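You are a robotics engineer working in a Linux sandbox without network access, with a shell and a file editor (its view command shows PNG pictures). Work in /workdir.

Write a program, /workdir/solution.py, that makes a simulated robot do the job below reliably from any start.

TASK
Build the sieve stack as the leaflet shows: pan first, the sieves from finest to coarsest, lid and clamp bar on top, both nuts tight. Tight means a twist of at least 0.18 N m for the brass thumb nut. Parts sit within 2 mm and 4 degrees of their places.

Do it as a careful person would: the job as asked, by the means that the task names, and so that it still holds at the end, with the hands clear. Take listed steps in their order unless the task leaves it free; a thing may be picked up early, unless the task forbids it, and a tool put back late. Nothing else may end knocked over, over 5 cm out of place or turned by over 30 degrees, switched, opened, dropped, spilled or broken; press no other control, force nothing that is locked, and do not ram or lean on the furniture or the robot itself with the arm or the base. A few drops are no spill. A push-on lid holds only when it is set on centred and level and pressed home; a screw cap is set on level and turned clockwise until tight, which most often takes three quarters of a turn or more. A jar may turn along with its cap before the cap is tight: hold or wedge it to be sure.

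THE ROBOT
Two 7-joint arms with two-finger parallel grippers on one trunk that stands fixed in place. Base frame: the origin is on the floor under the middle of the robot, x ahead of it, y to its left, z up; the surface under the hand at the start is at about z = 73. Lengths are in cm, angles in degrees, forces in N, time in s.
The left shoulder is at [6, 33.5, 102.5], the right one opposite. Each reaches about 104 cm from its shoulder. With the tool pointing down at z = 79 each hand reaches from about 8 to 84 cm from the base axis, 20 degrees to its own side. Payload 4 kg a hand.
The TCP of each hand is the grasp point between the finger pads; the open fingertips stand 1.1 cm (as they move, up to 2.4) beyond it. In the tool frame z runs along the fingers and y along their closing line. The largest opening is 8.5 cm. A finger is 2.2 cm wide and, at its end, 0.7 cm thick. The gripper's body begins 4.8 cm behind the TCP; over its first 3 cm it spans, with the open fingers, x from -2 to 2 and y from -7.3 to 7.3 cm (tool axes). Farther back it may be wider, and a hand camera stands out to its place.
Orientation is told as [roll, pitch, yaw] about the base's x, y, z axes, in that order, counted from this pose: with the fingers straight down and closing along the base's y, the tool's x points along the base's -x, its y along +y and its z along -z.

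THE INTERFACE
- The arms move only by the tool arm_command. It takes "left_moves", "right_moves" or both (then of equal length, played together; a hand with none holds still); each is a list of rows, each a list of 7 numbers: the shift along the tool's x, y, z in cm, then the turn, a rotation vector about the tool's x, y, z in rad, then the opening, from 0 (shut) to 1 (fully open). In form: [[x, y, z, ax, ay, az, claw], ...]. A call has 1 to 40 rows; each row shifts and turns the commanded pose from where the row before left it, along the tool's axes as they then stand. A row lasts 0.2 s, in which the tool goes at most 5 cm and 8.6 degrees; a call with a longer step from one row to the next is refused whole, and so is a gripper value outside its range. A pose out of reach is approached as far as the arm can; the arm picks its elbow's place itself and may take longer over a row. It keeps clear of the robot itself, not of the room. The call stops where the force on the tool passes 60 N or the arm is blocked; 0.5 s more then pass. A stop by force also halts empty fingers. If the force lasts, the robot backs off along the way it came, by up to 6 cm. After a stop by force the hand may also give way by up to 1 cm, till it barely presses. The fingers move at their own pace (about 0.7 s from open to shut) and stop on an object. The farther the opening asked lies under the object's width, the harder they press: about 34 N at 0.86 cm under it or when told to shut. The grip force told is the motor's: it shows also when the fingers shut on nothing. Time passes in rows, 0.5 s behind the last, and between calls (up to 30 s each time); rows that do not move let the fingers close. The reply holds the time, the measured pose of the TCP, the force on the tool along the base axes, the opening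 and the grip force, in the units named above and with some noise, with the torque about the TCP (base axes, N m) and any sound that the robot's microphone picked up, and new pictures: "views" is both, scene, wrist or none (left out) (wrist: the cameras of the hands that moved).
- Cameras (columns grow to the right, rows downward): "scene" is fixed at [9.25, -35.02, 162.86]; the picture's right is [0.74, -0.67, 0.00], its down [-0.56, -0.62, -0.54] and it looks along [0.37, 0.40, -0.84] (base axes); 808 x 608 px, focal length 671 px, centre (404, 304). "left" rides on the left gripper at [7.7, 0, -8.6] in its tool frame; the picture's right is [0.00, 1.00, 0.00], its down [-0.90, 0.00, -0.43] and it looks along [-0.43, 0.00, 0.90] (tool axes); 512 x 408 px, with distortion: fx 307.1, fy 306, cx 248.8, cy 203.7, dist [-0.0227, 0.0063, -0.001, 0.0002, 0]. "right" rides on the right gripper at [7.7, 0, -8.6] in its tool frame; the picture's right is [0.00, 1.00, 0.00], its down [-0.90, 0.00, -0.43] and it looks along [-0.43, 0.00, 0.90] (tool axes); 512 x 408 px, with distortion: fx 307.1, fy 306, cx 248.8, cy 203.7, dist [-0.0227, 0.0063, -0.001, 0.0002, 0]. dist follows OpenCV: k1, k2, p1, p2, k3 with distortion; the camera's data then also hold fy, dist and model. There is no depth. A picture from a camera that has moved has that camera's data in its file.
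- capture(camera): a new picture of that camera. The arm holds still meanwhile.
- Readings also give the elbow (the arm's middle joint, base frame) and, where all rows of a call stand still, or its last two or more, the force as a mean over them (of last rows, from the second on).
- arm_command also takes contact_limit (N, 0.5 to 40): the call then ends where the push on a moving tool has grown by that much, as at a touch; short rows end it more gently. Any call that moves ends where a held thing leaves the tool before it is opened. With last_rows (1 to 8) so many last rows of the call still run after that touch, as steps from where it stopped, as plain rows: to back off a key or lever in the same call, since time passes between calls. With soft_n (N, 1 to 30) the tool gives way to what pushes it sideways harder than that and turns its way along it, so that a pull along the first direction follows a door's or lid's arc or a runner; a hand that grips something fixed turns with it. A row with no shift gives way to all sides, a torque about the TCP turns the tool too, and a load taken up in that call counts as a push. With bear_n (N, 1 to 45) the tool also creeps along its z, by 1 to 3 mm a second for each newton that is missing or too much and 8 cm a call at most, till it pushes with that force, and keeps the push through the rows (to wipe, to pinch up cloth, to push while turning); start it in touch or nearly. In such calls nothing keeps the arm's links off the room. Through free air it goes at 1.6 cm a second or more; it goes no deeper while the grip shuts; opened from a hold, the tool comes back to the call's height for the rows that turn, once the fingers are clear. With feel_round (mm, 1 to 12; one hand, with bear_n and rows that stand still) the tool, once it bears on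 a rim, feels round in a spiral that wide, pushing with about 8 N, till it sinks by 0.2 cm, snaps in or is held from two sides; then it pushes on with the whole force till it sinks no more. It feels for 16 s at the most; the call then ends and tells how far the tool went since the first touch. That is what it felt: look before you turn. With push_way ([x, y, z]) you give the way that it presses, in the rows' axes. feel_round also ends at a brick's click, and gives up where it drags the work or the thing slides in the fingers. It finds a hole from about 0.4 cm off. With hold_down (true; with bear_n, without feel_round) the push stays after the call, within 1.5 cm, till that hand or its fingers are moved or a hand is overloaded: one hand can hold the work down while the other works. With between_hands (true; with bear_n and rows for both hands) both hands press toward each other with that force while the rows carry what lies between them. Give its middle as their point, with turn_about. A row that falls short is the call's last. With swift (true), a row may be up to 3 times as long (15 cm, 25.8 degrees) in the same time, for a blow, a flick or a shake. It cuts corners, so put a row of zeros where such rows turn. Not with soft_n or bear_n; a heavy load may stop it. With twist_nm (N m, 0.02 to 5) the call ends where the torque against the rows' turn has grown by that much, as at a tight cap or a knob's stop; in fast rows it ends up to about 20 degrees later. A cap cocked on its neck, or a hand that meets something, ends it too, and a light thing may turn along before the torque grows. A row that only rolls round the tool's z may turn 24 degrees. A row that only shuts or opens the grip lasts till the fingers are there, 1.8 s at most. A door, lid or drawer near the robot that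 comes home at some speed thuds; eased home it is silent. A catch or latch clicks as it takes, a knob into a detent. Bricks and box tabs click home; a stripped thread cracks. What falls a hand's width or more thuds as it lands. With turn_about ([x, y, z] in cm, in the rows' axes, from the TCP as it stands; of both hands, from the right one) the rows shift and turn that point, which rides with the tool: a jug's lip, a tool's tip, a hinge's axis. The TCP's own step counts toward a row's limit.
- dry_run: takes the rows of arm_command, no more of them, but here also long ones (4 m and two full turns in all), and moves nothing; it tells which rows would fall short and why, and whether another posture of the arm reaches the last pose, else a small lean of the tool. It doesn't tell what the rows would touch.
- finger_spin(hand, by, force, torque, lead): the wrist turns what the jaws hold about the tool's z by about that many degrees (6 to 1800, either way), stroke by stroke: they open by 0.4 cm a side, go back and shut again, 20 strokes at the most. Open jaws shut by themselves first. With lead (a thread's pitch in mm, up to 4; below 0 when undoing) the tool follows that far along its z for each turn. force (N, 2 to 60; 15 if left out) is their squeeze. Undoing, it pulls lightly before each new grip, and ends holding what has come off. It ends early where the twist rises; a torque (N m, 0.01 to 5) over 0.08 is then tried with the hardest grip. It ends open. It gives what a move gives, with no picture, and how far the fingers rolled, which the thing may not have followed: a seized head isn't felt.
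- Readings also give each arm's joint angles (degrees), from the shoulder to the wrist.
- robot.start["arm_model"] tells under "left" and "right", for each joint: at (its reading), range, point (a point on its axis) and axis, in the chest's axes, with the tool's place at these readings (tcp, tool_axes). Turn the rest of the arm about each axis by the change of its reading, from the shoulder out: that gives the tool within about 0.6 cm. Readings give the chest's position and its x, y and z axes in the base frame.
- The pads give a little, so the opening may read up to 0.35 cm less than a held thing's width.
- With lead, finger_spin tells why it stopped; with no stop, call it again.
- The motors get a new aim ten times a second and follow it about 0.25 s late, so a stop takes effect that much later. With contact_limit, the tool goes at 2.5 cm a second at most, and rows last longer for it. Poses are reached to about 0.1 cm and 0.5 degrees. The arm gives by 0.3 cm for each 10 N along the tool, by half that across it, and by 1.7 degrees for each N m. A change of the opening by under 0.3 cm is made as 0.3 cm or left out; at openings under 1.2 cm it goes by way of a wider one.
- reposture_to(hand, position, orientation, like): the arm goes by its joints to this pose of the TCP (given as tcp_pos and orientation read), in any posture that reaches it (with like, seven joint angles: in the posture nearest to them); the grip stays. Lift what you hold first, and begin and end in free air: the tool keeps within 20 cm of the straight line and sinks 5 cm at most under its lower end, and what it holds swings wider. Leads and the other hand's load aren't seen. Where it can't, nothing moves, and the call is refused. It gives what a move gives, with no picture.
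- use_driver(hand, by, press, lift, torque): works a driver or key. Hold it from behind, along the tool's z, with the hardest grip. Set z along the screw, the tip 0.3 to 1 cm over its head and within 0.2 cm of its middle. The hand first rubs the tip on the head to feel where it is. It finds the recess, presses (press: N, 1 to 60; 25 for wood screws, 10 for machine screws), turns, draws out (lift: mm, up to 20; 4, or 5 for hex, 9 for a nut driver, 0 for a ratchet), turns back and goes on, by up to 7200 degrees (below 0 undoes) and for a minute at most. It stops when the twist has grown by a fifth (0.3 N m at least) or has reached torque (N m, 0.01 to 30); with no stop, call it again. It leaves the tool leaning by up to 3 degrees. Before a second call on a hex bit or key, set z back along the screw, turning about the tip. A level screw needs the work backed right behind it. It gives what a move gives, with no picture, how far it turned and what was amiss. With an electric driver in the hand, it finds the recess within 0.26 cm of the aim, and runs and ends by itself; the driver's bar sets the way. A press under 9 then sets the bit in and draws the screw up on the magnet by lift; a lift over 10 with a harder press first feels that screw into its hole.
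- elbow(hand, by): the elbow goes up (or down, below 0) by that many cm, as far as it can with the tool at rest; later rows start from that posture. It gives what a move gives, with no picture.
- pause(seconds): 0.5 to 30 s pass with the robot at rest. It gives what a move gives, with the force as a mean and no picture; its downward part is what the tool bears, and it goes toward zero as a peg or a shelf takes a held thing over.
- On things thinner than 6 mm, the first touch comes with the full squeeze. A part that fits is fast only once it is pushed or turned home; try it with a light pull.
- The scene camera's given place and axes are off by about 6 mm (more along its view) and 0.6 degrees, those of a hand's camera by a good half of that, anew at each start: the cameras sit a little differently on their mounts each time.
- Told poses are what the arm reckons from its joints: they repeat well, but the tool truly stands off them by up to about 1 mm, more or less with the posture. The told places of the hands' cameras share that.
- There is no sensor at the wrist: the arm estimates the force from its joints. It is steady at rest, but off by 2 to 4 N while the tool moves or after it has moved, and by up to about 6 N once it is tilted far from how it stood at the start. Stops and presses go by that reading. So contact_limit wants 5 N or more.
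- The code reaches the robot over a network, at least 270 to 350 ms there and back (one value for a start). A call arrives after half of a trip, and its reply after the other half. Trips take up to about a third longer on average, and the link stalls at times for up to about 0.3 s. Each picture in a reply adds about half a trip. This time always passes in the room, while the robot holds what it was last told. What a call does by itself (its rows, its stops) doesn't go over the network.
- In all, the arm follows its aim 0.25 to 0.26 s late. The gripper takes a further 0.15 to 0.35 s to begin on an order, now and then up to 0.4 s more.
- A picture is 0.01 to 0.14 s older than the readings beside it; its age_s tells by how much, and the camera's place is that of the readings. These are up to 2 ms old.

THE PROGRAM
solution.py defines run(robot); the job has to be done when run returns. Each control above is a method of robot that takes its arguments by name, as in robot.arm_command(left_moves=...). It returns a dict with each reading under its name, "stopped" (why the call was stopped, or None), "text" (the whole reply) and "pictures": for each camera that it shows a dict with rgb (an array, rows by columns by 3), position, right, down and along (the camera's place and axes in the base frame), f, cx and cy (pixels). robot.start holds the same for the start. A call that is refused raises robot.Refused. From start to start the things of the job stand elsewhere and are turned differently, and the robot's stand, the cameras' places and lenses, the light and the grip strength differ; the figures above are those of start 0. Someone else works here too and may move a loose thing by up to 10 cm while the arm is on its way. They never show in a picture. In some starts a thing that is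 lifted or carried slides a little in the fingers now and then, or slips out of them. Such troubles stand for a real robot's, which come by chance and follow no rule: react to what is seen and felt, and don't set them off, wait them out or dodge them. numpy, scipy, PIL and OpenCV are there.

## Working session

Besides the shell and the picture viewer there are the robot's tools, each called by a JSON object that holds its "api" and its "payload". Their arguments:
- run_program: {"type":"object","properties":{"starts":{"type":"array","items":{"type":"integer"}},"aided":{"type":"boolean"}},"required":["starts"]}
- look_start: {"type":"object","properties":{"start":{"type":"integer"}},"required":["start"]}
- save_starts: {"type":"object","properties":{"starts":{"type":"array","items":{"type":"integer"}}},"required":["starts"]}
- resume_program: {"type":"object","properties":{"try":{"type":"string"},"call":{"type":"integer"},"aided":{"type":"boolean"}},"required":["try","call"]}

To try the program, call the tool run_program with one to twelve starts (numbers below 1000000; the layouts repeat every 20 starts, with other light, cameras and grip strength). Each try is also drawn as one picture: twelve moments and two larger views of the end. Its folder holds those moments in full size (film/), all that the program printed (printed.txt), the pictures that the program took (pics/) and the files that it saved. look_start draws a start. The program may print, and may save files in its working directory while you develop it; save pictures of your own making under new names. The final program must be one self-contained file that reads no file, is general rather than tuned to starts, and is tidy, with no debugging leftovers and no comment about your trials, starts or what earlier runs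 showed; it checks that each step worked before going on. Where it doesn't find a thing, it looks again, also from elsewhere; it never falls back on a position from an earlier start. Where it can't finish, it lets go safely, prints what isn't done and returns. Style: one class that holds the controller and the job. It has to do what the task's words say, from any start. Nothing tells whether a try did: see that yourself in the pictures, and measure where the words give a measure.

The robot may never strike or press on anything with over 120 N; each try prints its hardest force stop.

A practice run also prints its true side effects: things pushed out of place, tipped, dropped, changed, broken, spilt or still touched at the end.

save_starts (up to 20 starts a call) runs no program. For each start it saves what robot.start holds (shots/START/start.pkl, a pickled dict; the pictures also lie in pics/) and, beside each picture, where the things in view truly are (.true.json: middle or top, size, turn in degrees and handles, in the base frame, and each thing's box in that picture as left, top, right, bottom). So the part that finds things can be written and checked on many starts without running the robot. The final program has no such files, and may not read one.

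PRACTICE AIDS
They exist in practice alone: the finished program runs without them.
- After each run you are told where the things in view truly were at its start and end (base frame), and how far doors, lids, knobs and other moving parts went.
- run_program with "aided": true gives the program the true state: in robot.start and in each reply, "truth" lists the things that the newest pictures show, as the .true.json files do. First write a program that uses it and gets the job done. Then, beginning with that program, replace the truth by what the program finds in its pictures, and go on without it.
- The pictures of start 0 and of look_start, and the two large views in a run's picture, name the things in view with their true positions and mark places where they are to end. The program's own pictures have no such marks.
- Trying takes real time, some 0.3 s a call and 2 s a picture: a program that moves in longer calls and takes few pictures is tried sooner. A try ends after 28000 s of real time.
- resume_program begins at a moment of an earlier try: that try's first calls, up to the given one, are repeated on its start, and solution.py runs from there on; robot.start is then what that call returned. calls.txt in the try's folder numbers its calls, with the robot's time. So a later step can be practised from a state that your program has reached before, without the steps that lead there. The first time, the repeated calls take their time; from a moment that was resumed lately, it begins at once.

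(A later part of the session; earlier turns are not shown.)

```bash
cd /workdir && awk '/install coarse/{f=1} /install clamp/{f=0} f' runs/018_start47/trace.txt | sed -e 's/  */ /g' | cut -c1-170 | head -44
```

```text
 160 340 install coarse sieve
 160 340 pick_up coarse sieve
 164 348 track True first 0.61 last 0.28 at [-10.25 23.36 1.5 ] tilt 13.4 | true [-10.3 23.4 1.4] tilt 13 err [ 0.05 -0.04 0.1 ]
 164 348 plan left grasp 0 slant 0 lean 13 
 166 354 track True first 0.66 last 0.27 at [-10.26 23.35 1.49] tilt 13.4 | true [-10.3 23.4 1.4] tilt 13 err [ 0.04 -0.05 0.09]
 168 358 track True first 0.61 last 0.28 at [-10.27 23.34 1.47] tilt 13.2 | true [-10.3 23.4 1.4] tilt 13 err [ 0.03 -0.06 0.07]
 170 362 check_grip True w0.40 sc 0.59/0.59 grip [0.13 3.74 4.24] lean 0.1 at [-10.29 23.31 5.45] tilt 13.5 | true [-10.4 23.4 5.4] tilt 13 err [ 0.11 -0.09 0.05]
 172 368 INJECTED DROP coarse sieve from [ 6.2 -0.01 14.5 ]
 174 371 travel FAILED to [52.11 10.15 92.74]
 174 371 check_grip False w0.00 sc 0.00/0.00 grip [0.13 3.74 4.24] lean 0.1 at [-0.01 0.05 18.77] tilt 0.0 | true [15.3 1.1 2. ] tilt 158 err [-15.31 -1.05 16.77]
 174 371 bring FAILED
 174 371 set_aside coarse sieve left
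 177 375 SCENE coarse sieve [(array([15.27, 1.04, 2. ]), 158)]
 177 375 search coarse sieve
 183 386 follow_base True 0.72/0.72(1) [48.49 9.05] yaw 0.0 true [([48.5, 9.0], -90.0)]
 183 386 find coarse sieve True 0.57 at [14.99 1.07 1.27] tilt 23.6 | true [15.3 1.1 2. ] tilt 158 err [-0.31 -0.03 -0.73]
 183 386 pick_up coarse sieve
 187 399 track True first 0.49 last 0.39 at [15.05 1.06 1.35] tilt 22.4 | true [15.3 1.1 2. ] tilt 158 err [-0.25 -0.04 -0.65]
 187 399 plan left grasp 0 slant 18 lean 13 
 189 403 track True first 0.49 last 0.49 at [15.09 1.04 1.44] tilt 21.7 | true [15.3 1.1 2. ] tilt 158 err [-0.21 -0.06 -0.56]
 191 405 > arm_command {'contact_limit': 10.0} STOP row 4 (left) force on the tool changed by as much as was ask F [-2.8, -0.7, 1.8] Tz 0.09 w 3.04 p [66.41, 13.96, 79.61
 194 410 SCENE coarse sieve [(array([15.41, 0.85, 2. ]), 159)]
 194 410 search coarse sieve
 200 424 find coarse sieve True 0.51 at [15.29 0.92 1.45] tilt 16.3 | true [15.4 0.9 2. ] tilt 159 err [-0.11 0.02 -0.55]
 200 424 pick_up coarse sieve
 204 438 track True first 0.43 last 0.37 at [15.29 0.91 1.5 ] tilt 18.0 | true [15.4 0.9 2. ] tilt 159 err [-0.11 0.01 -0.5 ]
 204 438 plan left grasp 0 slant 9 lean 9 
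 206 443 track True first 0.51 last 0.43 at [15.28 0.91 1.5 ] tilt 18.9 | true [15.4 0.9 2. ] tilt 159 err [-0.12 0.01 -0.5 ]
 208 445 > arm_command {'contact_limit': 10.0} STOP row 4 (left) force on the tool changed by as much as was ask F [-1.6, 0.2, -0.3] Tz 0.14 w 3.04 p [64.75, 13.55, 80.26
 211 450 SCENE coarse sieve [(array([15.51, 0.85, 2. ]), 159)]
 211 450 search coarse sieve
 217 464 find coarse sieve True 0.52 at [15.4 0.89 1.47] tilt 16.2 | true [15.5 0.9 2. ] tilt 159 err [-0.1 -0.01 -0.53]
 217 464 pick_up coarse sieve
 221 477 track True first 0.48 last 0.38 at [15.38 0.87 1.47] tilt 17.5 | true [15.5 0.9 2. ] tilt 159 err [-0.12 -0.03 -0.53]
 221 477 plan left grasp 0 slant 9 lean 11 
 223 482 track True first 0.53 last 0.47 at [15.39 0.89 1.49] tilt 18.1 | true [15.5 0.9 2. ] tilt 159 err [-0.11 -0.01 -0.51]
 225 483 > arm_command {'contact_limit': 10.0} STOP row 5 (left) force on the tool changed by as much as was ask F [-1.5, -0.6, 1.3] Tz 0.11 w 3.01 p [63.16, 12.76, 80.8]
 228 488 SCENE coarse sieve [(array([15.51, 0.85, 2. ]), 160)]
 228 488 search coarse sieve
 234 503 find coarse sieve True 0.52 at [15.32 0.89 1.44] tilt 19.8 | true [15.5 0.9 2. ] tilt 160 err [-0.18 -0.01 -0.56]
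 234 503 pick_up coarse sieve
 238 516 track True first 0.45 last 0.39 at [15.32 0.87 1.46] tilt 20.2 | true [15.5 0.9 2. ] tilt 160 err [-0.18 -0.03 -0.54]
 238 516 plan left grasp 0 slant 9 lean 19 
 240 520 track True first 0.47 last 0.47 at [15.29 0.85 1.53] tilt 20.5 | true [15.5 0.9 2. ] tilt 160 err [-0.21 -0.05 -0.47]
```

```bash
cd /workdir && awk '/install right nut/{f=1} f' runs/018_start46/trace.txt | sed -e 's/  */ /g' | cut -c1-190 | head -50
```

```text
 287 598 install right nut
 287 598 pick_up right nut
 293 608 track True first 0.55 last 0.56 at [ 12.58 -32.61 1. ] tilt 0.0 | true [ 12.5 -32.7 1. ] tilt 0 err [ 0.08 0.09 -0. ]
 293 608 plan right grasp 0 slant 0 lean 0 
 296 613 track True first 0.61 last 0.59 at [ 12.58 -32.62 1. ] tilt 0.0 | true [ 12.5 -32.7 1. ] tilt 0 err [ 0.08 0.08 -0. ]
 298 617 track True first 0.55 last 0.59 at [ 12.59 -32.61 1. ] tilt 0.0 | true [ 12.5 -32.7 1. ] tilt 0 err [ 0.09 0.09 -0. ]
 300 621 check_grip True w3.04 sc 0.64/0.64 grip [0.02 0. 2.87] lean 0.3 at [ 12.58 -32.6 4.99] tilt 0.2 | true [ 12.5 -32.7 5. ] tilt 0 err [ 0.08 0.1 -0.01]
 302 626 INJECTED DROP right nut from [ 0. -6.4 21.3]
 303 626 > arm_command {} {'heard': 'thud'} F [0.1, -0.4, -0.8] Tz -0.18 w 4.56 p [48.44, 2.62, 100.64] yaw -44.9 q7 82.1
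 304 629 travel FAILED to [48.56 2.67 98.17]
 304 629 check_grip False w0.00 sc 0.00/0.00 grip [0.02 0. 2.87] lean 0.3 at [ 0.02 -6.39 24.75] tilt 0.1 | true [ 0. 6.4 20.4] tilt 0 err [ 0.02 -12.79 4.35]
 304 629 bring FAILED
 304 629 set_aside right nut right
 307 633 SCENE right nut [(array([-0.03, 6.31, 20.4 ]), 0)]
 307 633 search right nut
 313 644 follow_base True 0.67/0.67(1) [48.58 9.08] yaw 0.3 true [([48.5, 9.0], -90.0)]
 313 644 find right nut True 0.67 at [-0.09 6.34 20.37] tilt 6.5 | true [ 0. 6.4 20.4] tilt 0 err [-0.09 -0.06 -0.03]
 313 644 pick_up right nut
 321 660 track True first 0.47 last 0.17 at [-0.06 6.4 20.36] tilt 3.2 | true [ 0. 6.4 20.4] tilt 0 err [-0.06 0. -0.04]
 321 660 plan None
 322 660 SCENE right nut [(array([-0.08, 6.32, 20.4 ]), 0), (array([-43.58, 1.42, -58.5 ]), 91)]
 322 660 search right nut
 328 674 follow_base True 0.63/0.63(1) [48.58 9.11] yaw 0.1 true [([48.5, 9.0], -90.0)]
 328 674 find right nut True 0.60 at [-0.01 6.34 20.41] tilt 4.1 | true [ 0. 6.4 20.4] tilt 0 err [-0.01 -0.06 0.01]
 328 674 pick_up right nut
 332 689 track True first 0.46 last 0.00 at [-0.03 6.35 20.41] tilt 2.5 | true [ 0. 6.4 20.4] tilt 0 err [-0.03 -0.05 0.01]
 332 689 plan left grasp 2 slant 90 lean 92 
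 334 699 track False first 0.47 last 0.47 at [-0.03 6.35 20.41] tilt 2.5 | true [ 0. 6.4 20.4] tilt 0 err [-0.03 -0.05 0.01]
 335 699 SCENE right nut [(array([-0.08, 6.29, 20.4 ]), 0), (array([-43.58, 1.39, -58.5 ]), 91)]
 335 699 search right nut
 341 716 follow_base True 0.65/0.65(1) [48.58 9.09] yaw -0.0 true [([48.5, 9.0], -90.0)]
 341 716 find right nut True 0.53 at [ 0.04 6.32 20.49] tilt 4.1 | true [ 0. 6.4 20.4] tilt 0 err [ 0.04 -0.08 0.09]
 341 716 pick_up right nut
 345 726 track True first 0.45 last 0.24 at [-0.01 6.33 20.46] tilt 3.9 | true [ 0. 6.4 20.4] tilt 0 err [-0.01 -0.07 0.06]
 345 726 plan None
 346 726 SCENE right nut [(array([-0.08, 6.31, 20.4 ]), 0), (array([-43.58, 1.41, -58.5 ]), 91)]
 346 726 search right nut
 352 741 follow_base True 0.67/0.67(1) [48.6 9.08] yaw 0.0 true [([48.5, 9.0], -90.0)]
 352 741 find right nut True 0.58 at [-0.01 6.36 20.38] tilt 3.6 | true [ 0. 6.4 20.4] tilt 0 err [-0.01 -0.04 -0.02]
 352 741 pick_up right nut
 356 756 track True first 0.62 last 0.13 at [-0.04 6.36 20.39] tilt 2.7 | true [ 0. 6.4 20.4] tilt 0 err [-0.04 -0.04 -0.01]
 356 756 plan None
 357 756 SCENE right nut [(array([-0.1 , 6.32, 20.4 ]), 0), (array([-43.6 , 1.42, -58.5 ]), 91)]
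 357 756 search right nut
 363 770 follow_base True 0.68/0.68(1) [48.58 9.09] yaw 0.0 true [([48.5, 9.0], -90.0)]
 363 770 find right nut True 0.70 at [-0.02 6.32 20.41] tilt 4.7 | true [ 0. 6.4 20.4] tilt 0 err [-0.02 -0.08 0.01]
 363 770 pick_up right nut
 367 783 track True first 0.48 last 0.17 at [-0.02 6.35 20.36] tilt 4.4 | true [ 0. 6.4 20.4] tilt 0 err [-0.02 -0.05 -0.04]
 367 783 plan left grasp 2 slant 90 lean 94 
 369 790 track True first 0.48 last 0.49 at [-0.01 6.36 20.34] tilt 5.2 | true [ 0. 6.4 20.4] tilt 0 err [-0.01 -0.04 -0.06]
```

```bash
cd /workdir && cat dev/p3_parts.py
```

```text
# ---------------------------------------------------------------- the things of the job

POST_Y, STUD_TOP = 6.4, 19.8
PLATE = box((-5.5, 5.5), (-8.5, 8.5), (0.0, 2.2))
BEAM = box((-7.98, 7.98), (-1.3, 1.3), (0.0, 1.17))
PLANK = box((-12.0, 12.0), (-36.0, 36.0), (-1.0, 0.0))

BASE = shape([PLATE] + [cylinder(radius, low, high, y=y) for y in (-POST_Y, POST_Y)
                        for radius, low, high in ((0.645, 2.2, 17.5), (0.39, 17.5, 19.7), (0.3, 19.7, STUD_TOP))],
             box_edges(PLATE, low_too=False) + rims((3.69, 2.2))
             + [rim for y in (-POST_Y, POST_Y) for rim in rims((0.645, 2.2), (0.645, 17.5), (0.3, STUD_TOP), y=y)])
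BOARD = shape([PLANK], box_edges(PLANK, low_too=False))
TABLE = shape([box((-200.0, 200.0), (-200.0, 200.0), (-30.0, 0.0))])
WALL = shape([box((-200.0, 200.0), (-200.0, -62.0), (0.0, 200.0))])
LEAFLET = shape([box((-0.3, 6.0), (-21.5, 21.5), (0.0, 30.0))])


def grasp(pinch, width, opening, depths, slants, cost=0.0, slides=(0,), floor=-np.inf, faces=False):
    """A way to hold a body. The pads close on the pinch along the body's y, or with faces along its z; the pinch lies
    one of the depths beyond the TCP. The tool may lean about the closing line by the slants and hold off the pinch
    by the slides. The fingertips stay over the floor."""
    frame = shift(*pinch) @ (turn("z", math.degrees(math.atan2(pinch[1], pinch[0])) - 90) @ turn("x", -90)
                             if faces else np.eye(4))
    return SimpleNamespace(frame=frame, width=width, opening=opening, depths=depths, slants=slants, cost=cost,
                           slides=slides, floor=floor, sides=(0, 180) if any(pinch[:2]) else (0,))


# The loose parts.
#   paint    points on the faces that have its colour
#   leans    the ways it mostly lies, as (degrees, in how many directions)
#   grasps   the grasp in which it is fitted, then those for a part that has fallen badly
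#   rests    the leans at which it may be let go, with their costs: it rights itself, or at 90 lies on its side
#   entry    how far it goes down into its seat; play: how far off it may be and still go in
#   thread   how far it is then screwed down
SLIGHT, ALL_ROUND = (0, 9, 18, 27), range(30, 151, 15)
RING_SOLIDS = [cylinder(3.6, 0.0, 0.77), cylinder(3.96, 0.77, 3.4, bore=3.7), cylinder(3.7, 0.77, 0.96)]
RING_RIMS = rims((3.96, 3.4), (3.7, 3.4), (3.96, 0.77), (3.7, 0.96), (3.6, 0.0))
RING_TRAITS = dict(paint=np.vstack(rims((3.83, 3.4), (3.96, 1.5), (3.96, 2.7), (3.7, 1.7), (3.7, 2.7))),
                   grasps=[grasp((0.0, 3.745, 2.5), 0.5, 3.0, (1.7,), SLIGHT, floor=1.3),
                           grasp((0.0, 0.0, 1.6), 7.8, 8.5, (0.4,), ALL_ROUND, cost=1.0),
                           grasp((3.0, 0.0, 1.7), 3.3, 5.5, (1.2,), (0,), cost=4.0, faces=True)],
                   leans=((0, 1), (13, 4)), rests={0: 0.0, 25: 1.0, 45: 2.0, 55: 4.0, 90: 12.0},
                   entry=0.7, play=0.15, thread=0.0)
PAN = shape(RING_SOLIDS, RING_RIMS, **RING_TRAITS)
SIEVE = shape(RING_SOLIDS, RING_RIMS + rims((3.4, 0.96)), **RING_TRAITS)
LID = shape([cylinder(3.6, 0.0, 0.77), cylinder(3.93, 0.77, 1.1), cylinder(1.375, 1.1, 2.38)],
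            rims((3.93, 1.1), (1.375, 1.1), (1.375, 2.38), (3.6, 0.0)),
            paint=np.vstack(rims((3.4, 1.1), (2.2, 1.1), (3.0, 0.0))),
            grasps=[grasp((0.0, 0.0, 1.9), 2.75, 5.5, (1.8,), SLIGHT + (40,), floor=1.35),
                    grasp((0.0, 0.0, 0.93), 7.75, 8.5, (0.4, 0.8), ALL_ROUND, cost=1.0),
                    grasp((2.8, 0.0, 0.55), 1.0, 3.5, (1.6,), (0,), cost=3.0, faces=True)],
            leans=((0, 1), (13, 4)), rests={0: 0.0, 25: 1.0, 45: 2.0, 68: 4.0}, entry=0.7, play=0.15, thread=0.0)
BAR = shape([BEAM], box_edges(BEAM) + [circle(0.42, z, x) for x in (-POST_Y, POST_Y) for z in (0.0, 1.17)],
            paint=np.vstack([line((-5.5, y, z), (5.5, y, z)) for y, z in ((0, 0), (0, 1.17), (-1.3, 0.6), (1.3, 0.6))]),
            grasps=[grasp((0.0, 0.0, 0.85), 2.6, 4.5, (1.8,), SLIGHT + (45,), slides=(0, 2, 3.3), floor=0.28),
                    grasp((0.0, 0.3, 0.585), 1.1, 2.8, (1.8,), (0, 20, 40), cost=2.0, slides=(0, 3.3), faces=True)],
            leans=((0, 1), (7, 4)), rests={0: 0.0, 45: 2.0}, entry=2.3, play=0.12, thread=0.0)
NUT = shape([cylinder(1.5, 0.0, 0.31), cylinder(1.1, 0.31, 0.67), cylinder(1.5, 0.67, 1.9), cylinder(1.2, 1.9, 2.0)],
            rims((1.5, 0.0), (1.5, 0.31), (1.5, 0.67), (1.5, 1.9), (0.39, 2.0), (0.39, 0.0)),
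            paint=np.vstack(rims((0.9, 0.0), (0.9, 2.0), (1.5, 1.3))),
            grasps=[grasp((0.0, 0.0, 1.05), 3.0, 5.0, (1.8,), (0,), floor=0.3),
                    grasp((0.0, 0.0, 1.05), 3.0, 5.0, (1.8,), (15, 30, 45, 60), floor=0.3),
                    grasp((0.0, 0.0, 1.35), 3.0, 5.0, (1.8,), (75, 90, 105)),
                    grasp((0.0, 0.0, 0.6), 3.0, 5.0, (1.8, 2.1), (120, 135, 150))],
            leans=((0, 1), (26, 6), (90, 12), (180, 1)), rests={0: 0.0, 15: 0.5, 30: 1.5, 90: 8.0},
            entry=0.3, play=0.08, thread=0.8)

# The stack from the bottom up: each part's name, shape, colour, and its place in the frame of the base.
STACK = [("pan", PAN, "grey", shift(z=1.5)),
         ("finest sieve", SIEVE, "blue", shift(z=4.2)),
         ("fine sieve", SIEVE, "green", shift(z=6.9)),
         ("medium sieve", SIEVE, "gold", shift(z=9.6)),
         ("coarse sieve", SIEVE, "red", shift(z=12.3)),
         ("lid", LID, "grey", shift(z=15.0)),
         ("clamp bar", BAR, "grey", shift(z=17.5) @ turn("z", 90)),
         ("left nut", NUT, "gold", shift(0.0, POST_Y, 18.7)),
         ("right nut", NUT, "gold", shift(0.0, -POST_Y, 18.7))]
THREAD_PITCH = 0.125

# Log ratios red/green and blue/green, counted from those of the wooden table.
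COLOURS = {"wood": (0.02, 0.0), "grey": (-0.17, 0.25), "blue": (-0.67, 0.79), "green": (-0.82, -0.27),
           "red": (1.0, 0.1), "gold": (0.07, -0.75)}
GRID = 0.4
GRID_X, GRID_Y = np.meshgrid(np.arange(14.0, 100.0, GRID), np.arange(-70.0, 70.0, GRID), indexing="ij")


def thing(name, body, colour="grey", seat=None, place=None):
    """Something on the table. grasp is the way it is held and grip its pose in the frame of the tool that holds it;
    tried lists the tool poses from which it could not be taken."""
    return SimpleNamespace(name=name, body=body, colour=colour, seat=seat, pose=place,
                           grasp=None, grip=None, views=[], tried=[], done=False)


def middle(body, place):
    return carry(place, (body.low + body.high) / 2)


def upturned(body):
    """The turn that puts the body upside down where it is."""
    return shift(z=body.high[2]) @ turn("x", 180)


def lowest(body, place):
    return carry(place, body.edges[:, :3])[:, 2].min()


# ---------------------------------------------------------------- finding them

def log_ratios(colours):
    logs = np.log(colours + 6.0)
    return logs[..., [0, 2]] - logs[..., 1:2]


def likeness(colours, wood, colour):
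    """From 0 to 1, how surely each of the colours is the named one."""
    ratios = log_ratios(colours) - wood
    distances = {name: np.linalg.norm(ratios - centre, axis=-1) for name, centre in COLOURS.items()}
    own = distances.pop(colour)
    return np.clip(0.5 + (np.min(list(distances.values()), axis=0) - own) / 0.15, 0.0, 1.0)


def colour_share(view, points, colour):
    """For each point, how surely the view shows that colour there."""
    return likeness(sample(view.image, project(view, points)[0][None])[0], view.wood, colour)


def seen_cells(view, height, others=()):
    """The cells of the plan that the view shows at a height, and their points."""
    points = np.stack([GRID_X, GRID_Y, np.full_like(GRID_X, height)], -1).reshape(-1, 3)
    cells = np.flatnonzero(in_sight(view, points, others))
    cells = cells[::len(cells) // 32000 + 1]
    return cells, points[cells]


def wood_colour(views):
    """The colour that most of the table has in these views."""
    colours = []
    for view in views:
        points = seen_cells(view, TABLE_Z)[1]
        if len(points):
            colours.append(sample(view.image, project(view, points)[0][None])[0])
    ratios = log_ratios(np.vstack(colours))
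    return np.median(ratios[ratios[:, 1] <= np.percentile(ratios[:, 1], 75)], axis=0)


def colour_plan(views, colour, height, others=()):
    """The table from above: how much of a colour the views show in each cell, and how well they see it."""
    total, weight = np.zeros(GRID_X.size), np.zeros(GRID_X.size)
    for view in views:
        cells, points = seen_cells(view, height, others)
        if len(cells):
            rays = view.camera[:3, 3] - points
            steepness = (rays[:, 2] / np.linalg.norm(rays, axis=1)) ** 4
            total[cells] += steepness * colour_share(view, points, colour)
            weight[cells] += steepness
    return (total / np.maximum(weight, 1e-9)).reshape(GRID_X.shape), (weight > 0).reshape(GRID_X.shape) * 1.0


def stencil(body, yaw, behind):
    """The body's outline from above and a band round it, as masks on the plan's grid."""
    count = int((np.abs([body.low[:2], body.high[:2]]).max() + 5.0) / GRID)
    x, y = np.meshgrid(*[np.arange(-count, count + 1) * GRID] * 2, indexing="ij")
    points = carry(turn("z", -yaw), np.stack([x, y, np.full_like(x, 0.9)], -1))
    gap = gap_to(body.solids, points)
    return (gap < 0.1) * 1.0, ((gap > 0.7) & (gap < 2.2) & (behind | (points[..., 0] < 0))) * 1.0


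def outline_peaks(plan, body, yaws, allowed, count, behind=True):
    """The places and turns at which the body's outline matches the plan best."""
    colour, seen = plan
    best, best_yaw = np.full(colour.shape, -1.0), np.zeros(colour.shape)
    for yaw in yaws:
        means = []
        for mask in stencil(body, yaw, behind):
            cover = cv2.filter2D(seen, -1, mask, borderType=cv2.BORDER_CONSTANT)
            found = cv2.filter2D(colour, -1, mask, borderType=cv2.BORDER_CONSTANT)
            means.append(found / np.maximum(cover, 0.6 * mask.sum()))
        match = np.where(allowed, means[0] - means[1], -1.0)
        best_yaw[match > best] = yaw
        best = np.maximum(best, match)
    peaks = []
    while len(peaks) < count and best.max() > 0.08:
        cell = np.unravel_index(best.argmax(), best.shape)
        peaks.append((shift(GRID_X[cell], GRID_Y[cell]) @ turn("z", best_yaw[cell]), best[cell]))
        best[np.hypot(GRID_X - GRID_X[cell], GRID_Y - GRID_Y[cell]) < 3.5] = -1.0
    return peaks


def likeliest(body, fits, views, others):
    """The best of several fits. Upside down a round body shows fewer edges, so there their number counts too."""
    def evidence(result):
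        place, score = result
        counted = body.round and score > 0.25
        return (score - 0.25) * (sum(len(visible_edges(view, body, place, others)) for view in views) if counted else 1)

    return max(fits, key=evidence)


def best_fit(body, guesses, views, others=(), stiffness=FREE):
    """The best of the fits that begin at the guesses."""
    rough = sorted((fit(body, guess, views, others, COARSE, stiffness) for guess in guesses), key=lambda r: -r[1])
    fits = [fit(body, place, views, others, FINE, stiffness) for place, _ in rough[:3]]
    return likeliest(body, fits, views, others)


def find_base(views):
    """The base's likeliest pose and how well it matches."""
    plan = colour_plan(views, "grey", TABLE_Z + 3.0)
    peaks = outline_peaks(plan, BASE, range(-90, 90, 6), plan[1] > 0, 5)
    guesses = [shift(z=TABLE_Z + 1.0) @ place for place, _ in peaks]
    return best_fit(BASE, guesses, views, stiffness=LEVEL) if guesses else (None, 0.0)


def find_leaflet(views, base):
    """The pose of the leaflet that leans behind the base, or None where the views do not show it."""
    plan = colour_plan(views, "grey", TABLE_Z, [base])
    foot = shape([box((0.0, 3.0), (-21.0, 21.0), (0.0, 1.0))])
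    peaks = outline_peaks(plan, foot, range(-32, 33, 2), GRID_X > base.pose[0, 3] + 12.0, 1, behind=False)
    return shift(z=TABLE_Z) @ peaks[0][0] @ turn("y", 27) if peaks and peaks[0][1] > 0.4 else None


def lying_guesses(body, spot, leans):
    """Poses in which the body may lie over a spot; leans lists (degrees, in how many directions)."""
    guesses = []
    for lean, count in leans:
        for heading in np.arange(count) * 360.0 / count:
            place = spot @ turn((math.cos(math.radians(heading)), math.sin(math.radians(heading)), 0.0), lean)
            place = place @ shift(*-middle(body, np.eye(4)))
            guesses.append(shift(z=TABLE_Z + (0.1 if lean % 90 else 0.7) - lowest(body, place)) @ place)
    return guesses


def shows_colour(part, place, views):
    """The share of the part's painted faces that has its colour in the views."""
    shares = []
    for view in views:
        points = part.body.paint[:, :3]
        eye = carry(inverse(place), view.camera[:3, 3])
        points = carry(place, points[~hidden(part.body.solids, eye, points, -0.02)])
        points = points[in_sight(view, points)]
        shares += list(colour_share(view, points, part.colour)) if len(points) else []
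    return sum(shares) / (len(shares) + 5)


def views_of(place, views, count):
    """The views that show a place best."""
    showing = [view for view in views if in_sight(view, place[None, :3, 3] + UP)[0]]
    return sorted(showing, key=lambda view: np.linalg.norm(view.camera[:3, 3] - place[:3, 3]))[:count]


def colour_peaks(part, views, others, allowed):
    """The spots, among the allowed cells of the plan, where the part's colour and outline show best."""
    plan = colour_plan(views, part.colour, TABLE_Z + 0.7 + 0.6 * part.body.high[2], others[:1])
    for other in others:
        cells = np.stack([GRID_X, GRID_Y, np.full_like(GRID_X, middle(other.body, other.pose)[2])], -1)
        cells = carry(inverse(other.pose), cells)
        cells[..., 2] = 0.85
        allowed = allowed & (gap_to(other.body.solids, cells) > 0.7 * part.body.high[1])
    peaks = outline_peaks(plan, part.body, range(-90, 90, 6) if part.body is BAR else [0], allowed, 3)
    return [spot for spot, match in peaks if match >= 0.5 * peaks[0][1]]


def find_lying(part, views, others, spots):
    """Fits of the part, each with how well it matches, that lie on the table at the spots."""
    fits = []
    for spot in spots:
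        near = views_of(shift(z=TABLE_Z + 1.0) @ spot, views, 4)
        if near:
            place, score = best_fit(part.body, lying_guesses(part.body, spot, part.body.leans), near, others)
            if abs(lowest(part.body, place) - TABLE_Z - 0.5) < 1.2 and shows_colour(part, place, near) > 0.3:
                fits.append((place, score))
    return fits


def settled(body, place, score, views, others):
    """The fit laid flat on the board or the table, if that matches about as well as the free one."""
    lean = 90.0 * round(tilt(place) / 90.0)
    if abs(tilt(place) - lean) > 14.0:
        return place, score
    axis = place[:3, 2] * (1, 1, 0) if lean == 90.0 else UP * math.cos(math.radians(lean))
    centre = middle(body, place)
    flat = shift(*centre) @ align(place[:3, 2], axis) @ shift(*-centre) @ place
    height = lowest(body, flat) - TABLE_Z
    if not -0.6 < height < 1.6:
        return place, score
    flat, flat_score = fit(body, shift(z=(height > 0.5) - height) @ flat, views, others, FINE, RESTING)
    return (flat, flat_score) if flat_score > score - 0.04 else (place, score)


# ---------------------------------------------------------------- finding a part that has fallen

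VOXEL, VOXELS = 0.5, (60, 60, 50)


def over_sphere(count):
    """Directions spread evenly over the sphere, from the top down."""
    z, angle = 1.0 - 2.0 * (np.arange(count) + 0.5) / count, 2.39996 * np.arange(count)
    return np.c_[np.sqrt(1 - z * z) * np.cos(angle), np.sqrt(1 - z * z) * np.sin(angle), z]


EDGE_WAYS = over_sphere(60)[:30]


def attitudes(body):
    """Turns of the body, one of which is near to any way that it may lie."""
    ways = over_sphere(max(int(14.0 * body.high[0] ** 2), 80))
    if body.round:
        return [align(UP, way) for way in ways]
    return [turn("z", math.degrees(math.atan2(y, x))) @ turn("y", -math.degrees(math.asin(z))) @ turn("x", roll)
            for x, y, z in ways[:len(ways) // 2] for roll in (0, 60, 120)]


def strange_edges(view, colour, others):
    """For each of 12 directions in the picture, how far each pixel is from an edge that runs so,
    borders on the colour and belongs neither to the fingers nor to the others."""
    logs = 1000.0 * np.log(view.image + 40.0)
    dx, dy = cv2.Sobel(logs, -1, 1, 0), cv2.Sobel(logs, -1, 0, 1)
    known = np.zeros(view.image.shape[:2], np.uint8)
    for solid in view.fingers:
        pixels, depth = project(view, carry(view.tool, corners(solid)))
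        if depth.min() > 1.0:
            cv2.fillConvexPoly(known, cv2.convexHull(pixels.astype(np.int32)), 1)
    known = cv2.dilate(known, np.ones((11, 11)))
    for other in others:
        shown = visible_edges(view, other.body, other.pose, [one for one in others if one is not other])
        ends = [project(view, carry(other.pose, shown[:, :3] + way * shown[:, 3:]))[0] for way in (-0.2, 0.2)]
        cv2.polylines(known, list(np.stack(ends, 1).round().astype(np.int32)), False, 1, 3)
    edges = cv2.Canny(dx.astype(np.int16), dy.astype(np.int16), 200, 400, L2gradient=True) > 0
    edges &= (known == 0) & (cv2.blur(likeness(view.image, view.wood, colour), (7, 7)) > 0.15)
    doubled = np.arctan2(-2.0 * (dx * dy).sum(2), (dy * dy - dx * dx).sum(2))
    return np.minimum([cv2.distanceTransform(np.uint8(~edges | (np.cos(doubled - way) < 0.8)), cv2.DIST_L2, 3)
                       for way in np.arange(12) * math.tau / 12], 100.0)


def edge_support(view, strange, points, ways, slack):
    """For each of the ways and each point, from 0 to 1, how near the view has a strange edge that runs that way.
    The slack is in cm; edges that run every way, as in a mesh, do not count."""
    pixels, depth = project(view, points)
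    inside = np.clip(pixels, 0, np.array(strange.shape[:0:-1]) - 1)
    column, row = inside.round().astype(int).T
    near = np.exp(-(strange[:, row, column] * (depth / view.focal[0] / slack).astype(np.float32)) ** 2)
    near = np.maximum(near - near.mean(0), 0.0) * ((inside == pixels).all(1) & (depth > 5.0))
    x, y = ((pixels - view.centre) / view.focal).astype(np.float32).T
    right, down, along = np.moveaxis(ways @ view.camera[:3, :3], -1, 0).astype(np.float32)
    sectors = np.round(np.arctan2(down - y * along, right - x * along) * (12 / math.pi)).astype(np.int8) % 12
    return near[sectors, np.arange(len(points))]


def strange_share(part, place, views, stranges, others):
    """The share of the part's edges, at a pose, that lie on strange edges of the views."""
    support = []
    for view, strange in zip(views, stranges):
        shown = visible_edges(view, part.body, place, others)
        support += list(edge_support(view, strange, carry(place, shown[:, :3]), shown[:, 3:] @ place[:3, :3].T, 0.2))
    return sum(support) / (len(support) + 10)


def fallen_guesses(body, views, stranges, spot, count):
    """The poses round a spot, at any height and in any attitude, for which most strange edges of the views vote."""
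    centre = middle(body, np.eye(4))
    points = np.r_[spot[:2] - VOXEL * VOXELS[0] / 2, TABLE_Z - VOXEL] + VOXEL * np.indices(VOXELS).reshape(3, -1).T
    votes = sum(edge_support(view, strange, points, EDGE_WAYS[:, None], 0.45) for view, strange in zip(views, stranges))
    margin = 20 * VOXELS[1] * VOXELS[2]
    votes = np.pad(np.uint16(600.0 * (votes / len(views)) ** 1.5), ((0, 0), (margin, margin)))
    edges = body.edges[::len(body.edges) // 70 + 1]
    results = []
    for attitude in attitudes(body):
        shown = edges[~hidden(body.solids, carry(attitude.T, 40.0 * UP), edges[:, :3], -0.15)]
        steps = np.round(carry(attitude, shown[:, :3] - centre) / VOXEL).astype(int)
        ways = np.abs(carry(attitude, shown[:, 3:]) @ EDGE_WAYS.T).argmax(1)
        total = np.zeros(len(points), np.uint16)
        for first, way in zip(margin + steps @ (VOXELS[1] * VOXELS[2], VOXELS[2], 1), ways):
            total += votes[way, first:first + len(points)]
        best = total.argmax()
        results.append((total[best] / (len(shown) + 10), shift(*points[best]) @ attitude @ shift(*-centre)))
    return [place for _, place in sorted(results, key=lambda result: -result[0])[:count]]


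def apart(points, distance):
    """The points without those that lie near an earlier one."""
    kept = []
    for point in points:
        if all(np.linalg.norm((point - other)[:2]) > distance for other in kept):
            kept.append(point)
    return kept


def is_borne(body, place, others):
    """Whether the body can rest at this pose: it is sunk into none of the others, and they bear it on all sides."""
    points = carry(place, np.vstack([skin(body.solids, 0.6), body.edges[:, :3]]))
    gaps = np.min([gap_to(other.body.solids, carry(inverse(other.pose), points)) for other in others], axis=0)
    contacts = points[gaps < 0.6] - middle(body, place)
    return -1.0 < gaps.min() < 0.6 and (contacts @ circle(1.0, 0.0)[:, :3].T).max(0).min() > -0.8


def twins(body):
    """The changes of pose after which the body looks much the same."""
    if body.round:
        return [shift(z=z) @ upturned(body) for z in (-0.6, 0.0, 0.6)]
    return ([shift(x) for x in (-1.4, -0.7, 0.7, 1.4)]
            + [shift(0.0, y, z) @ turn("x", roll) @ shift(0.0, -y, -z)
               for y in (-1.3, 1.3) for z in (0.0, 1.17) for roll in (-60, 60)])


def find_fallen(part, views, others, spot, guesses):
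    """The likeliest fit of the part round a spot that explains strange edges, with how well it matches; or None."""
    body, views = part.body, views_of(shift(*spot), views, 5)
    if len(views) < 2:
        return None
    stranges = [strange_edges(view, part.colour, others) for view in views]

    def plausible(place):
        return (len(views_of(place, views, 2)) == 2 and shows_colour(part, place, views) > 0.3
                and strange_share(part, place, views, stranges, others) > 0.15)

    def likeliest_from(starts):
        fits = [fit(body, start, views, others, COARSE[1:] + FINE) for start in starts]
        fits = [(place, score) for place, score in fits if plausible(place)]
        return likeliest(body, fits, views, others) if fits else None

    guesses = guesses + fallen_guesses(body, views, stranges, spot, 20)
    rough = [fit(body, guess, views, others, COARSE) for guess in guesses]
    best = likeliest_from(place for place, _ in sorted(rough, key=lambda result: -result[1])[:6])
    for _ in range(2 if body is BAR else 1):
        best = best and likeliest_from([best[0]] + [best[0] @ twin for twin in twins(body)])
    return best
```

```bash
cd /workdir && cat dev/p2_track.py; cat dev/util.py; cat dev/t19.py | head -40
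```

```text
# ---------------------------------------------------------------- fitting shapes to pictures

def make_view(picture, hand=None, width=0.0):
    """A picture with its camera; told is the camera's pose as the robot gives it."""
    axes = np.array([picture["right"], picture["down"], picture["along"]], float).T
    told = pose(Rotation.from_matrix(axes).as_matrix(), picture["position"])
    image = cv2.GaussianBlur(np.asarray(picture["rgb"], np.float32), (0, 0), 0.6)
    return SimpleNamespace(
        image=image, hand=hand, told=told, camera=told, fingers=finger_solids(width) if hand else [],
        tool=told @ inverse(CAMERA_MOUNT), dist=np.asarray(picture.get("dist", np.zeros(5)), float),
        focal=np.array([picture["f"], picture.get("fy", picture["f"])], float),
        centre=np.array([picture["cx"], picture["cy"]], float))


def project(view, points):
    """Pixels and depths of points of the base frame."""
    local = carry(inverse(view.camera), points)
    depth = np.maximum(local[..., 2], 1e-3)
    x, y = np.clip(local[..., 0] / depth, -3, 3), np.clip(local[..., 1] / depth, -3, 3)
    k1, k2, p1, p2, k3 = view.dist
    r = x * x + y * y
    gain = 1 + r * (k1 + r * (k2 + r * k3))
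    bent = np.stack([x * gain + 2 * p1 * x * y + p2 * (r + 2 * x * x),
                     y * gain + 2 * p2 * x * y + p1 * (r + 2 * y * y)], -1)
    return bent * view.focal + view.centre, local[..., 2]


def in_sight(view, points, others=(), margin=0.25):
    """Which points lie in the picture, hidden neither by the fingers nor by the other things."""
    pixels, depth = project(view, points)
    height, width = view.image.shape[:2]
    seen = (depth > 2) & (pixels > 3).all(1) & (pixels < (width - 4, height - 4)).all(1)
    for solids, place, grown in [(view.fingers, view.tool, margin)] + [(o.body.solids, o.pose, 0.1) for o in others]:
        back = inverse(place)
        seen[seen] = ~hidden(solids, carry(back, view.camera[:3, 3]), carry(back, points[seen]), grown)
    return seen


def sample(image, pixels):
    """Colours at an array of pixels of any shape."""
    flat = pixels.reshape(len(pixels), -1, 2).astype(np.float32)
    colours = cv2.remap(image, flat, None, cv2.INTER_LINEAR, borderMode=cv2.BORDER_REPLICATE)
    return colours.reshape(pixels.shape[:-1] + image.shape[2:])


def visible_edges(view, body, place, others):
    """The edges of the body that the view shows, in the body's frame."""
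    eye = carry(inverse(place), view.camera[:3, 3])
    edges = outline(body, eye)
    edges = edges[~hidden(body.solids, eye, edges[:, :3], -0.02)]
    edges = edges[in_sight(view, carry(place, edges[:, :3]), others)]
    if len(edges) < 2:
        return edges[:0]
    points, tangents = carry(place, edges[:, :3]), edges[:, 3:] @ place[:3, :3].T
    pixels = project(view, points)[0]
    along = project(view, points + 0.01 * tangents)[0] - pixels
    across = unit(along)[:, ::-1] * (1, -1)
    pairs = cKDTree(pixels).query_pairs(3.0, output_type="ndarray")
    apart = np.abs(((pixels[pairs[:, 0]] - pixels[pairs[:, 1]]) * across[pairs[:, 0]]).sum(1))
    separate = np.linalg.norm(points[pairs[:, 0]] - points[pairs[:, 1]], axis=1) > 0.6
    keep = np.linalg.norm(along, axis=1) > 0.002 * view.focal[0] / np.linalg.norm(points - view.camera[:3, 3], axis=1)
    keep[pairs[separate & (apart > 0.4) & (apart < 1.8)].ravel()] = False
    return edges[keep]


def match_edges(view, points, tangents, reach):
    """For each edge point: the offset in pixels to the picture's edge, that edge's strength from
    0 to 1, and how many pixels the point goes that way for each cm along the base's axes."""
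    pixels, depth = project(view, points)
    along = unit(project(view, points + 0.01 * tangents)[0] - pixels)
    across = along[:, ::-1] * (1, -1)
    steps = np.arange(-math.ceil(2 * reach) - 2, math.ceil(2 * reach) + 3) / 2
    grid = (pixels[:, None, None] + steps[:, None, None] * across[:, None, None]
            + np.array([-1.5, 0.0, 1.5])[:, None] * along[:, None, None])
    profile = sample(view.image, grid).mean(2)
    slope = np.linalg.norm(profile[:, 2:] - profile[:, :-2], axis=2)
    before, at, after = slope[:, :-2], slope[:, 1:-1], slope[:, 2:]
    contrast = at / (profile[:, 2:-2].mean(2) + 40.0)
    strength = np.where((at >= before) & (at > after), contrast ** 2 / (contrast ** 2 + 0.06 ** 2), 0.0)
    best = np.argmax(strength * contrast ** 0.3 * np.exp(-1.5 * (steps[2:-2] / reach) ** 2), axis=1)
    pick = np.arange(len(points)), best
    bend = np.minimum(before[pick] - 2 * at[pick] + after[pick], -1e-6)
    offset = steps[2:-2][best] + 0.25 * np.clip((before[pick] - after[pick]) / bend, -1, 1)
    slant = (across * (pixels - view.centre)).sum(1)
    gradient = np.c_[across * view.focal, -slant] / depth[:, None] @ view.camera[:3, :3].T
    return offset, strength[pick], gradient


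def edge_equations(view, edges, place, reach):
    """Weighted rows that ask for the step of the pose which lays the edges on the picture's."""
    points = carry(place, edges[:, :3])
    offset, strength, gradient = match_edges(view, points, edges[:, 3:] @ place[:3, :3].T, reach)
    rows = np.c_[gradient, np.cross(points - place[:3, 3], gradient)]
    return rows, offset, strength


def robust_solve(rows, offset, strength, scale, stiffness, pull=0.0):
    """Least squares that discounts offsets well over the scale; stiffness holds each unknown to pull."""
    step = np.zeros(rows.shape[1])
    for _ in range(3):
        weights = strength / (1 + ((offset - rows @ step) / scale) ** 2)
        step = np.linalg.solve(rows.T @ (rows * weights[:, None]) + np.diag(stiffness),
                               rows.T @ (weights * offset) + stiffness * pull)
    return step


def fit(body, place, views, others=(), reaches=FINE, stiffness=FREE, held_in=None):
    """The pose near the given one at which the body's edges match the views, and the share that do.
    The stiffness damps each step; along the axes of the frame held_in it also holds the pose to the given one."""
    axes, given = np.eye(6) if held_in is None else np.kron(np.eye(2), held_in[:3, :3]), place
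    for index, reach in enumerate(reaches):
        if index % 2 == 0:
            shown = [(view, visible_edges(view, body, place, others)) for view in views]
            shown = [(view, edges) for view, edges in shown if len(edges) >= 8]
        if not shown:
            return place, 0.0
        parts = [edge_equations(view, edges, place, reach) for view, edges in shown]
        rows, offset, strength = (np.concatenate(column) for column in zip(*parts))
        anchor = place if held_in is None else given
        pull = np.r_[anchor[:3, 3] - place[:3, 3], rotation_vector(anchor[:3, :3] @ place[:3, :3].T)]
        step = axes @ robust_solve(rows @ axes, offset, strength, 0.35 * reach, stiffness, pull @ axes)
        moved = nudge(place, step)
        place = pose((align(place[:3, 2], moved[:3, 2]) @ place)[:3, :3], moved[:3, 3]) if body.round else moved
    matched = strength * np.exp(-((offset - rows @ step) / 0.9) ** 2)
    return place, float(matched.sum() / (len(matched) + 10))


def fit_mount(base, views):
    """The error of a hand camera's mount and the base's pose, from views of the base."""
    error, place = np.eye(4), base.pose
    stiffness = np.r_[LEVEL, [4.0] * 3, [1e4] * 3]
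    for reach in (9, 7, 5, 4, 3, 2.5, 2, 1.5, 1.5):
        parts = []
        for view in views:
            view.camera = view.told @ error
            edges = visible_edges(view, base.body, place, ())
            if len(edges) >= 8:
                rows, offset, strength = edge_equations(view, edges, place, reach)
                about_camera = rows[:, 3:] + np.cross(place[:3, 3] - view.camera[:3, 3], rows[:, :3])
                axes = view.told[:3, :3]
                parts.append((np.c_[rows, -rows[:, :3] @ axes, -about_camera @ axes], offset, strength))
        if not parts:
            return np.eye(4), base.pose, 0.0
        rows, offset, strength = (np.concatenate(column) for column in zip(*parts))
        pull = np.r_[np.zeros(6), -error[:3, 3], -rotation_vector(error)]
        step = robust_solve(rows, offset, strength, 0.35 * reach, stiffness, pull)
        place, error = nudge(place, step[:6]), nudge(error, step[6:])
    return error, place, float(np.mean(strength * np.exp(-((offset - rows @ step) / 0.9) ** 2)))


import sys, pickle, json, glob, time, os
D=os.path.dirname(os.path.abspath(__file__))
for f in sorted(glob.glob(D+"/p[0-5]_*.py")): exec(compile(open(f).read(),f,"exec"))
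np.set_printoptions(precision=3,suppress=True,linewidth=170)
def overlay(view,items,scale=3,pad=25,others=(),size=None):
    im=cv2.resize(np.clip(view.image[...,::-1],0,255).astype(np.uint8),None,fx=scale,fy=scale,interpolation=cv2.INTER_CUBIC); allp=[]
    for body,place in items:
        e=visible_edges(view,body,place,others)
        if not len(e): continue
        px=project(view,carry(place,e[:,:3]))[0]; allp.append(px)
        for u,v in px: cv2.circle(im,(int(((u+.5)*scale-.5)*16),int(((v+.5)*scale-.5)*16)),14,(255,0,255),-1,cv2.LINE_AA,4)
    if pad is None or not allp: return im if size is None else cv2.resize(im,size,interpolation=cv2.INTER_AREA)
    a=np.vstack(allp); c=(a.min(0)+a.max(0))/2*scale; h=((a.max(0)-a.min(0)).max()/2+pad/scale)*scale
    im=cv2.getRectSubPix(im,(int(2*h),int(2*h)),tuple(map(float,c)))
    return cv2.resize(im,size or (400,400),interpolation=cv2.INTER_AREA)
def sheet(ims,n,path='view/a.png'):
    ims=list(ims)
    while len(ims)%n: ims.append(np.zeros_like(ims[0]))
    cv2.imwrite(path,np.vstack([np.hstack(ims[k:k+n]) for k in range(0,len(ims),n)]))
def load(d): return pickle.load(open(d+'/log.pkl','rb'))
def rundir(i,runs=('008','009','010')): return [d for r in runs for d in glob.glob(f'/workdir/runs/{r}_start{i}')][0]
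def truth_of(log):
    T=[]
    for n,t,k,r in log:
        for x in r.get('truth',[]):
            if not any(x['name']==u['name'] and np.linalg.norm(np.array(x['centre'])-u['centre'])<3 for u in T): T.append(x)
    return T
def setup(i):
    log=load(rundir(i)); V=[]
    for n,t,k,r in log[1:]:
        for h in r.get('pictures',{}):
            v=make_view(r['pictures'][h],h,r[h+'_width']); v.tag=t; V.append(v)
    T=truth_of(log); b=[t for t in T if 'base' in t['name']][0]['centre']; base=thing('base',BASE,place=shift(b[0],b[1],74))
    f=f'/workdir/dev/cache/m{i}.pkl'
    if not os.path.exists(f):
        os.makedirs('/workdir/dev/cache',exist_ok=True)
        pickle.dump({h:fit_mount(base,[v for v in V if v.hand==h and v.tag=='calib']) for h in SIDE},open(f,'wb'))
    M=pickle.load(open(f,'rb'))
    for h in SIDE:
        for v in V:
            if v.hand==h: v.camera=v.told@M[h][0]
        w=wood_colour([v for v in V if v.hand==h and v.tag=='survey'])
        for v in V:
            if v.hand==h: v.wood=w
    return V,T,base
KINDS=[('finest sieve',SIEVE,'blue'),('fine sieve',SIEVE,'green'),('medium sieve',SIEVE,'gold'),('coarse sieve',SIEVE,'red'),('sieve lid',LID,'grey'),('bottom pan',PAN,'grey'),('clamp bar',BAR,'grey'),('brass thumb nut',NUT,'gold'),('brass thumb nut',NUT,'gold')]
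def replay(d):
    """views by call number, calibrated as the run had them"""
    log=load(d); st=pickle.load(open(d+'/state.pkl','rb')); V={}
    for i,(n,t,k,r) in enumerate(log):
        for h in (r.get('pictures') or {}) if i else ():
            if h=='scene': continue
            v=make_view(r['pictures'][h],h,r[h+'_width']); v.tag=t; told=shift(*st['offset'][h])@v.told
            v.camera,v.tool,v.wood=told@st['mount'][h],told@inverse(CAMERA_MOUNT),st['wood'].get(h); v.truth=r.get('truth'); V[i]=v
    return log,V,thing('base',BASE,place=st['base'])
def show(views,n=3,scale=1):
    sheet([cv2.resize(np.clip(v.image[...,::-1],0,255).astype(np.uint8),None,fx=scale,fy=scale) for v in views],n)
from t12 import *
def at(body,xyz,head,lean,ax='y',floor=None):
    p=turn('z',head)@turn(ax,lean)@shift(*-middle(body,np.eye(4)))
    return shift(xyz[0],xyz[1],xyz[2] if floor is None else floor-lowest(body,p))@p
CASES=[('ring up',2,lambda h:at(SIEVE,(10,-3,0),h,180,floor=0)),('ring side',2,lambda h:at(SIEVE,(11,-3,0),h,90,floor=0)),
 ('ring 65',2,lambda h:at(SIEVE,(11,-3,0),h,65,floor=0)),
 ('ring 62 stack',2,lambda h:turn('z',h)@at(SIEVE,(.48,0,9.2),0,62)),('ring 27 stack',3,lambda h:turn('z',h)@at(SIEVE,(.54,0,11.7),0,27)),
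 ('ring up stack',3,lambda h:turn('z',h)@at(SIEVE,(.3,0,12),0,180)),
 ('ring 130',2,lambda h:at(SIEVE,(12,-3,0),h,130,floor=0)),
 ('lid up',5,lambda h:at(LID,(11,-3,0),h,180,floor=0)),('lid 152',5,lambda h:at(LID,(11,-3,0),h,152,floor=0)),('lid up stack',5,lambda h:turn('z',h)@at(LID,(0,0,15.6),0,180)),
 ('lid 17 stack',5,lambda h:turn('z',h)@at(LID,(.33,0,16.5),0,17)),('lid 60',5,lambda h:at(LID,(11,-3,0),h,60,floor=0)),
 ('bar side',6,lambda h:at(BAR,(12,-18,0),h,90,'x',floor=0)),('bar 50',6,lambda h:at(BAR,(12,-18,0),h,50,floor=0)),
 ('nut up',7,lambda h:at(NUT,(10,-3,0),h,180,floor=0)),('nut up plate',7,lambda h:at(NUT,(2.06+h/120,-7.77,0),h,180,floor=2.2)),('nut plate',7,lambda h:at(NUT,(4.5,-5+h/120,0),h,0,floor=2.2)),('nut lid',7,lambda h:at(NUT,(2.9,0,0),h,0,floor=16.1))]
def one(a):
    i,n=a; name,k,f=CASES[n]
    V,T,base,P,fixed=scene(i); fixed=fixed+[thing('wall',WALL,place=base.pose)]; p=P[k]; out=[]
    for q in P[:k]: q.pose=base.pose@q.seat
    obs=fixed+P[:k]; t0=time.time()
    for head in (0,90,180,300):
        p.pose=base.pose@f(head); R=[]
        for direct in (True,False):
            if direct and p.body is NUT and tilt(p.pose)>3: continue
            for h in SIDE:
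                tg=seat_target(p.body,base.pose@p.seat) if direct else rest_target(p.body,base.pose@shift(4,23*SIDE[h]))
                c,pl,g,hold=best_grasp(h,p,p.body.grasps[:1] if direct else p.body.grasps,tg,obs)
                if np.isfinite(c) and (c<20 or not direct):
                    goal=best_place(h,g,hold,tg,obs,pl@hold)[1]
                    R.append((c,'%s%s g%d c%2.0f pick%3.0f put%3.0f rest%3.0f'%('D' if direct else 'a',h[0],[x is g for x in p.body.grasps].index(True),c,180-tilt(pl@hold),180-tilt(goal@hold),tilt(goal))))
            if R: break
        out.append(min(R)[1] if R else '%-33s'%'NONE')
    return '%-13s '%name+' | '.join(out)+' %.0fs'%((time.time()-t0)/4)
if __name__=='__main__':
    from multiprocessing import Pool
    with Pool(2) as Q:
        for r in Q.imap(one,[(int(sys.argv[1]),n) for n,c in enumerate(CASES) if len(sys.argv)<3 or sys.argv[2] in c[0]]): print(r)
```

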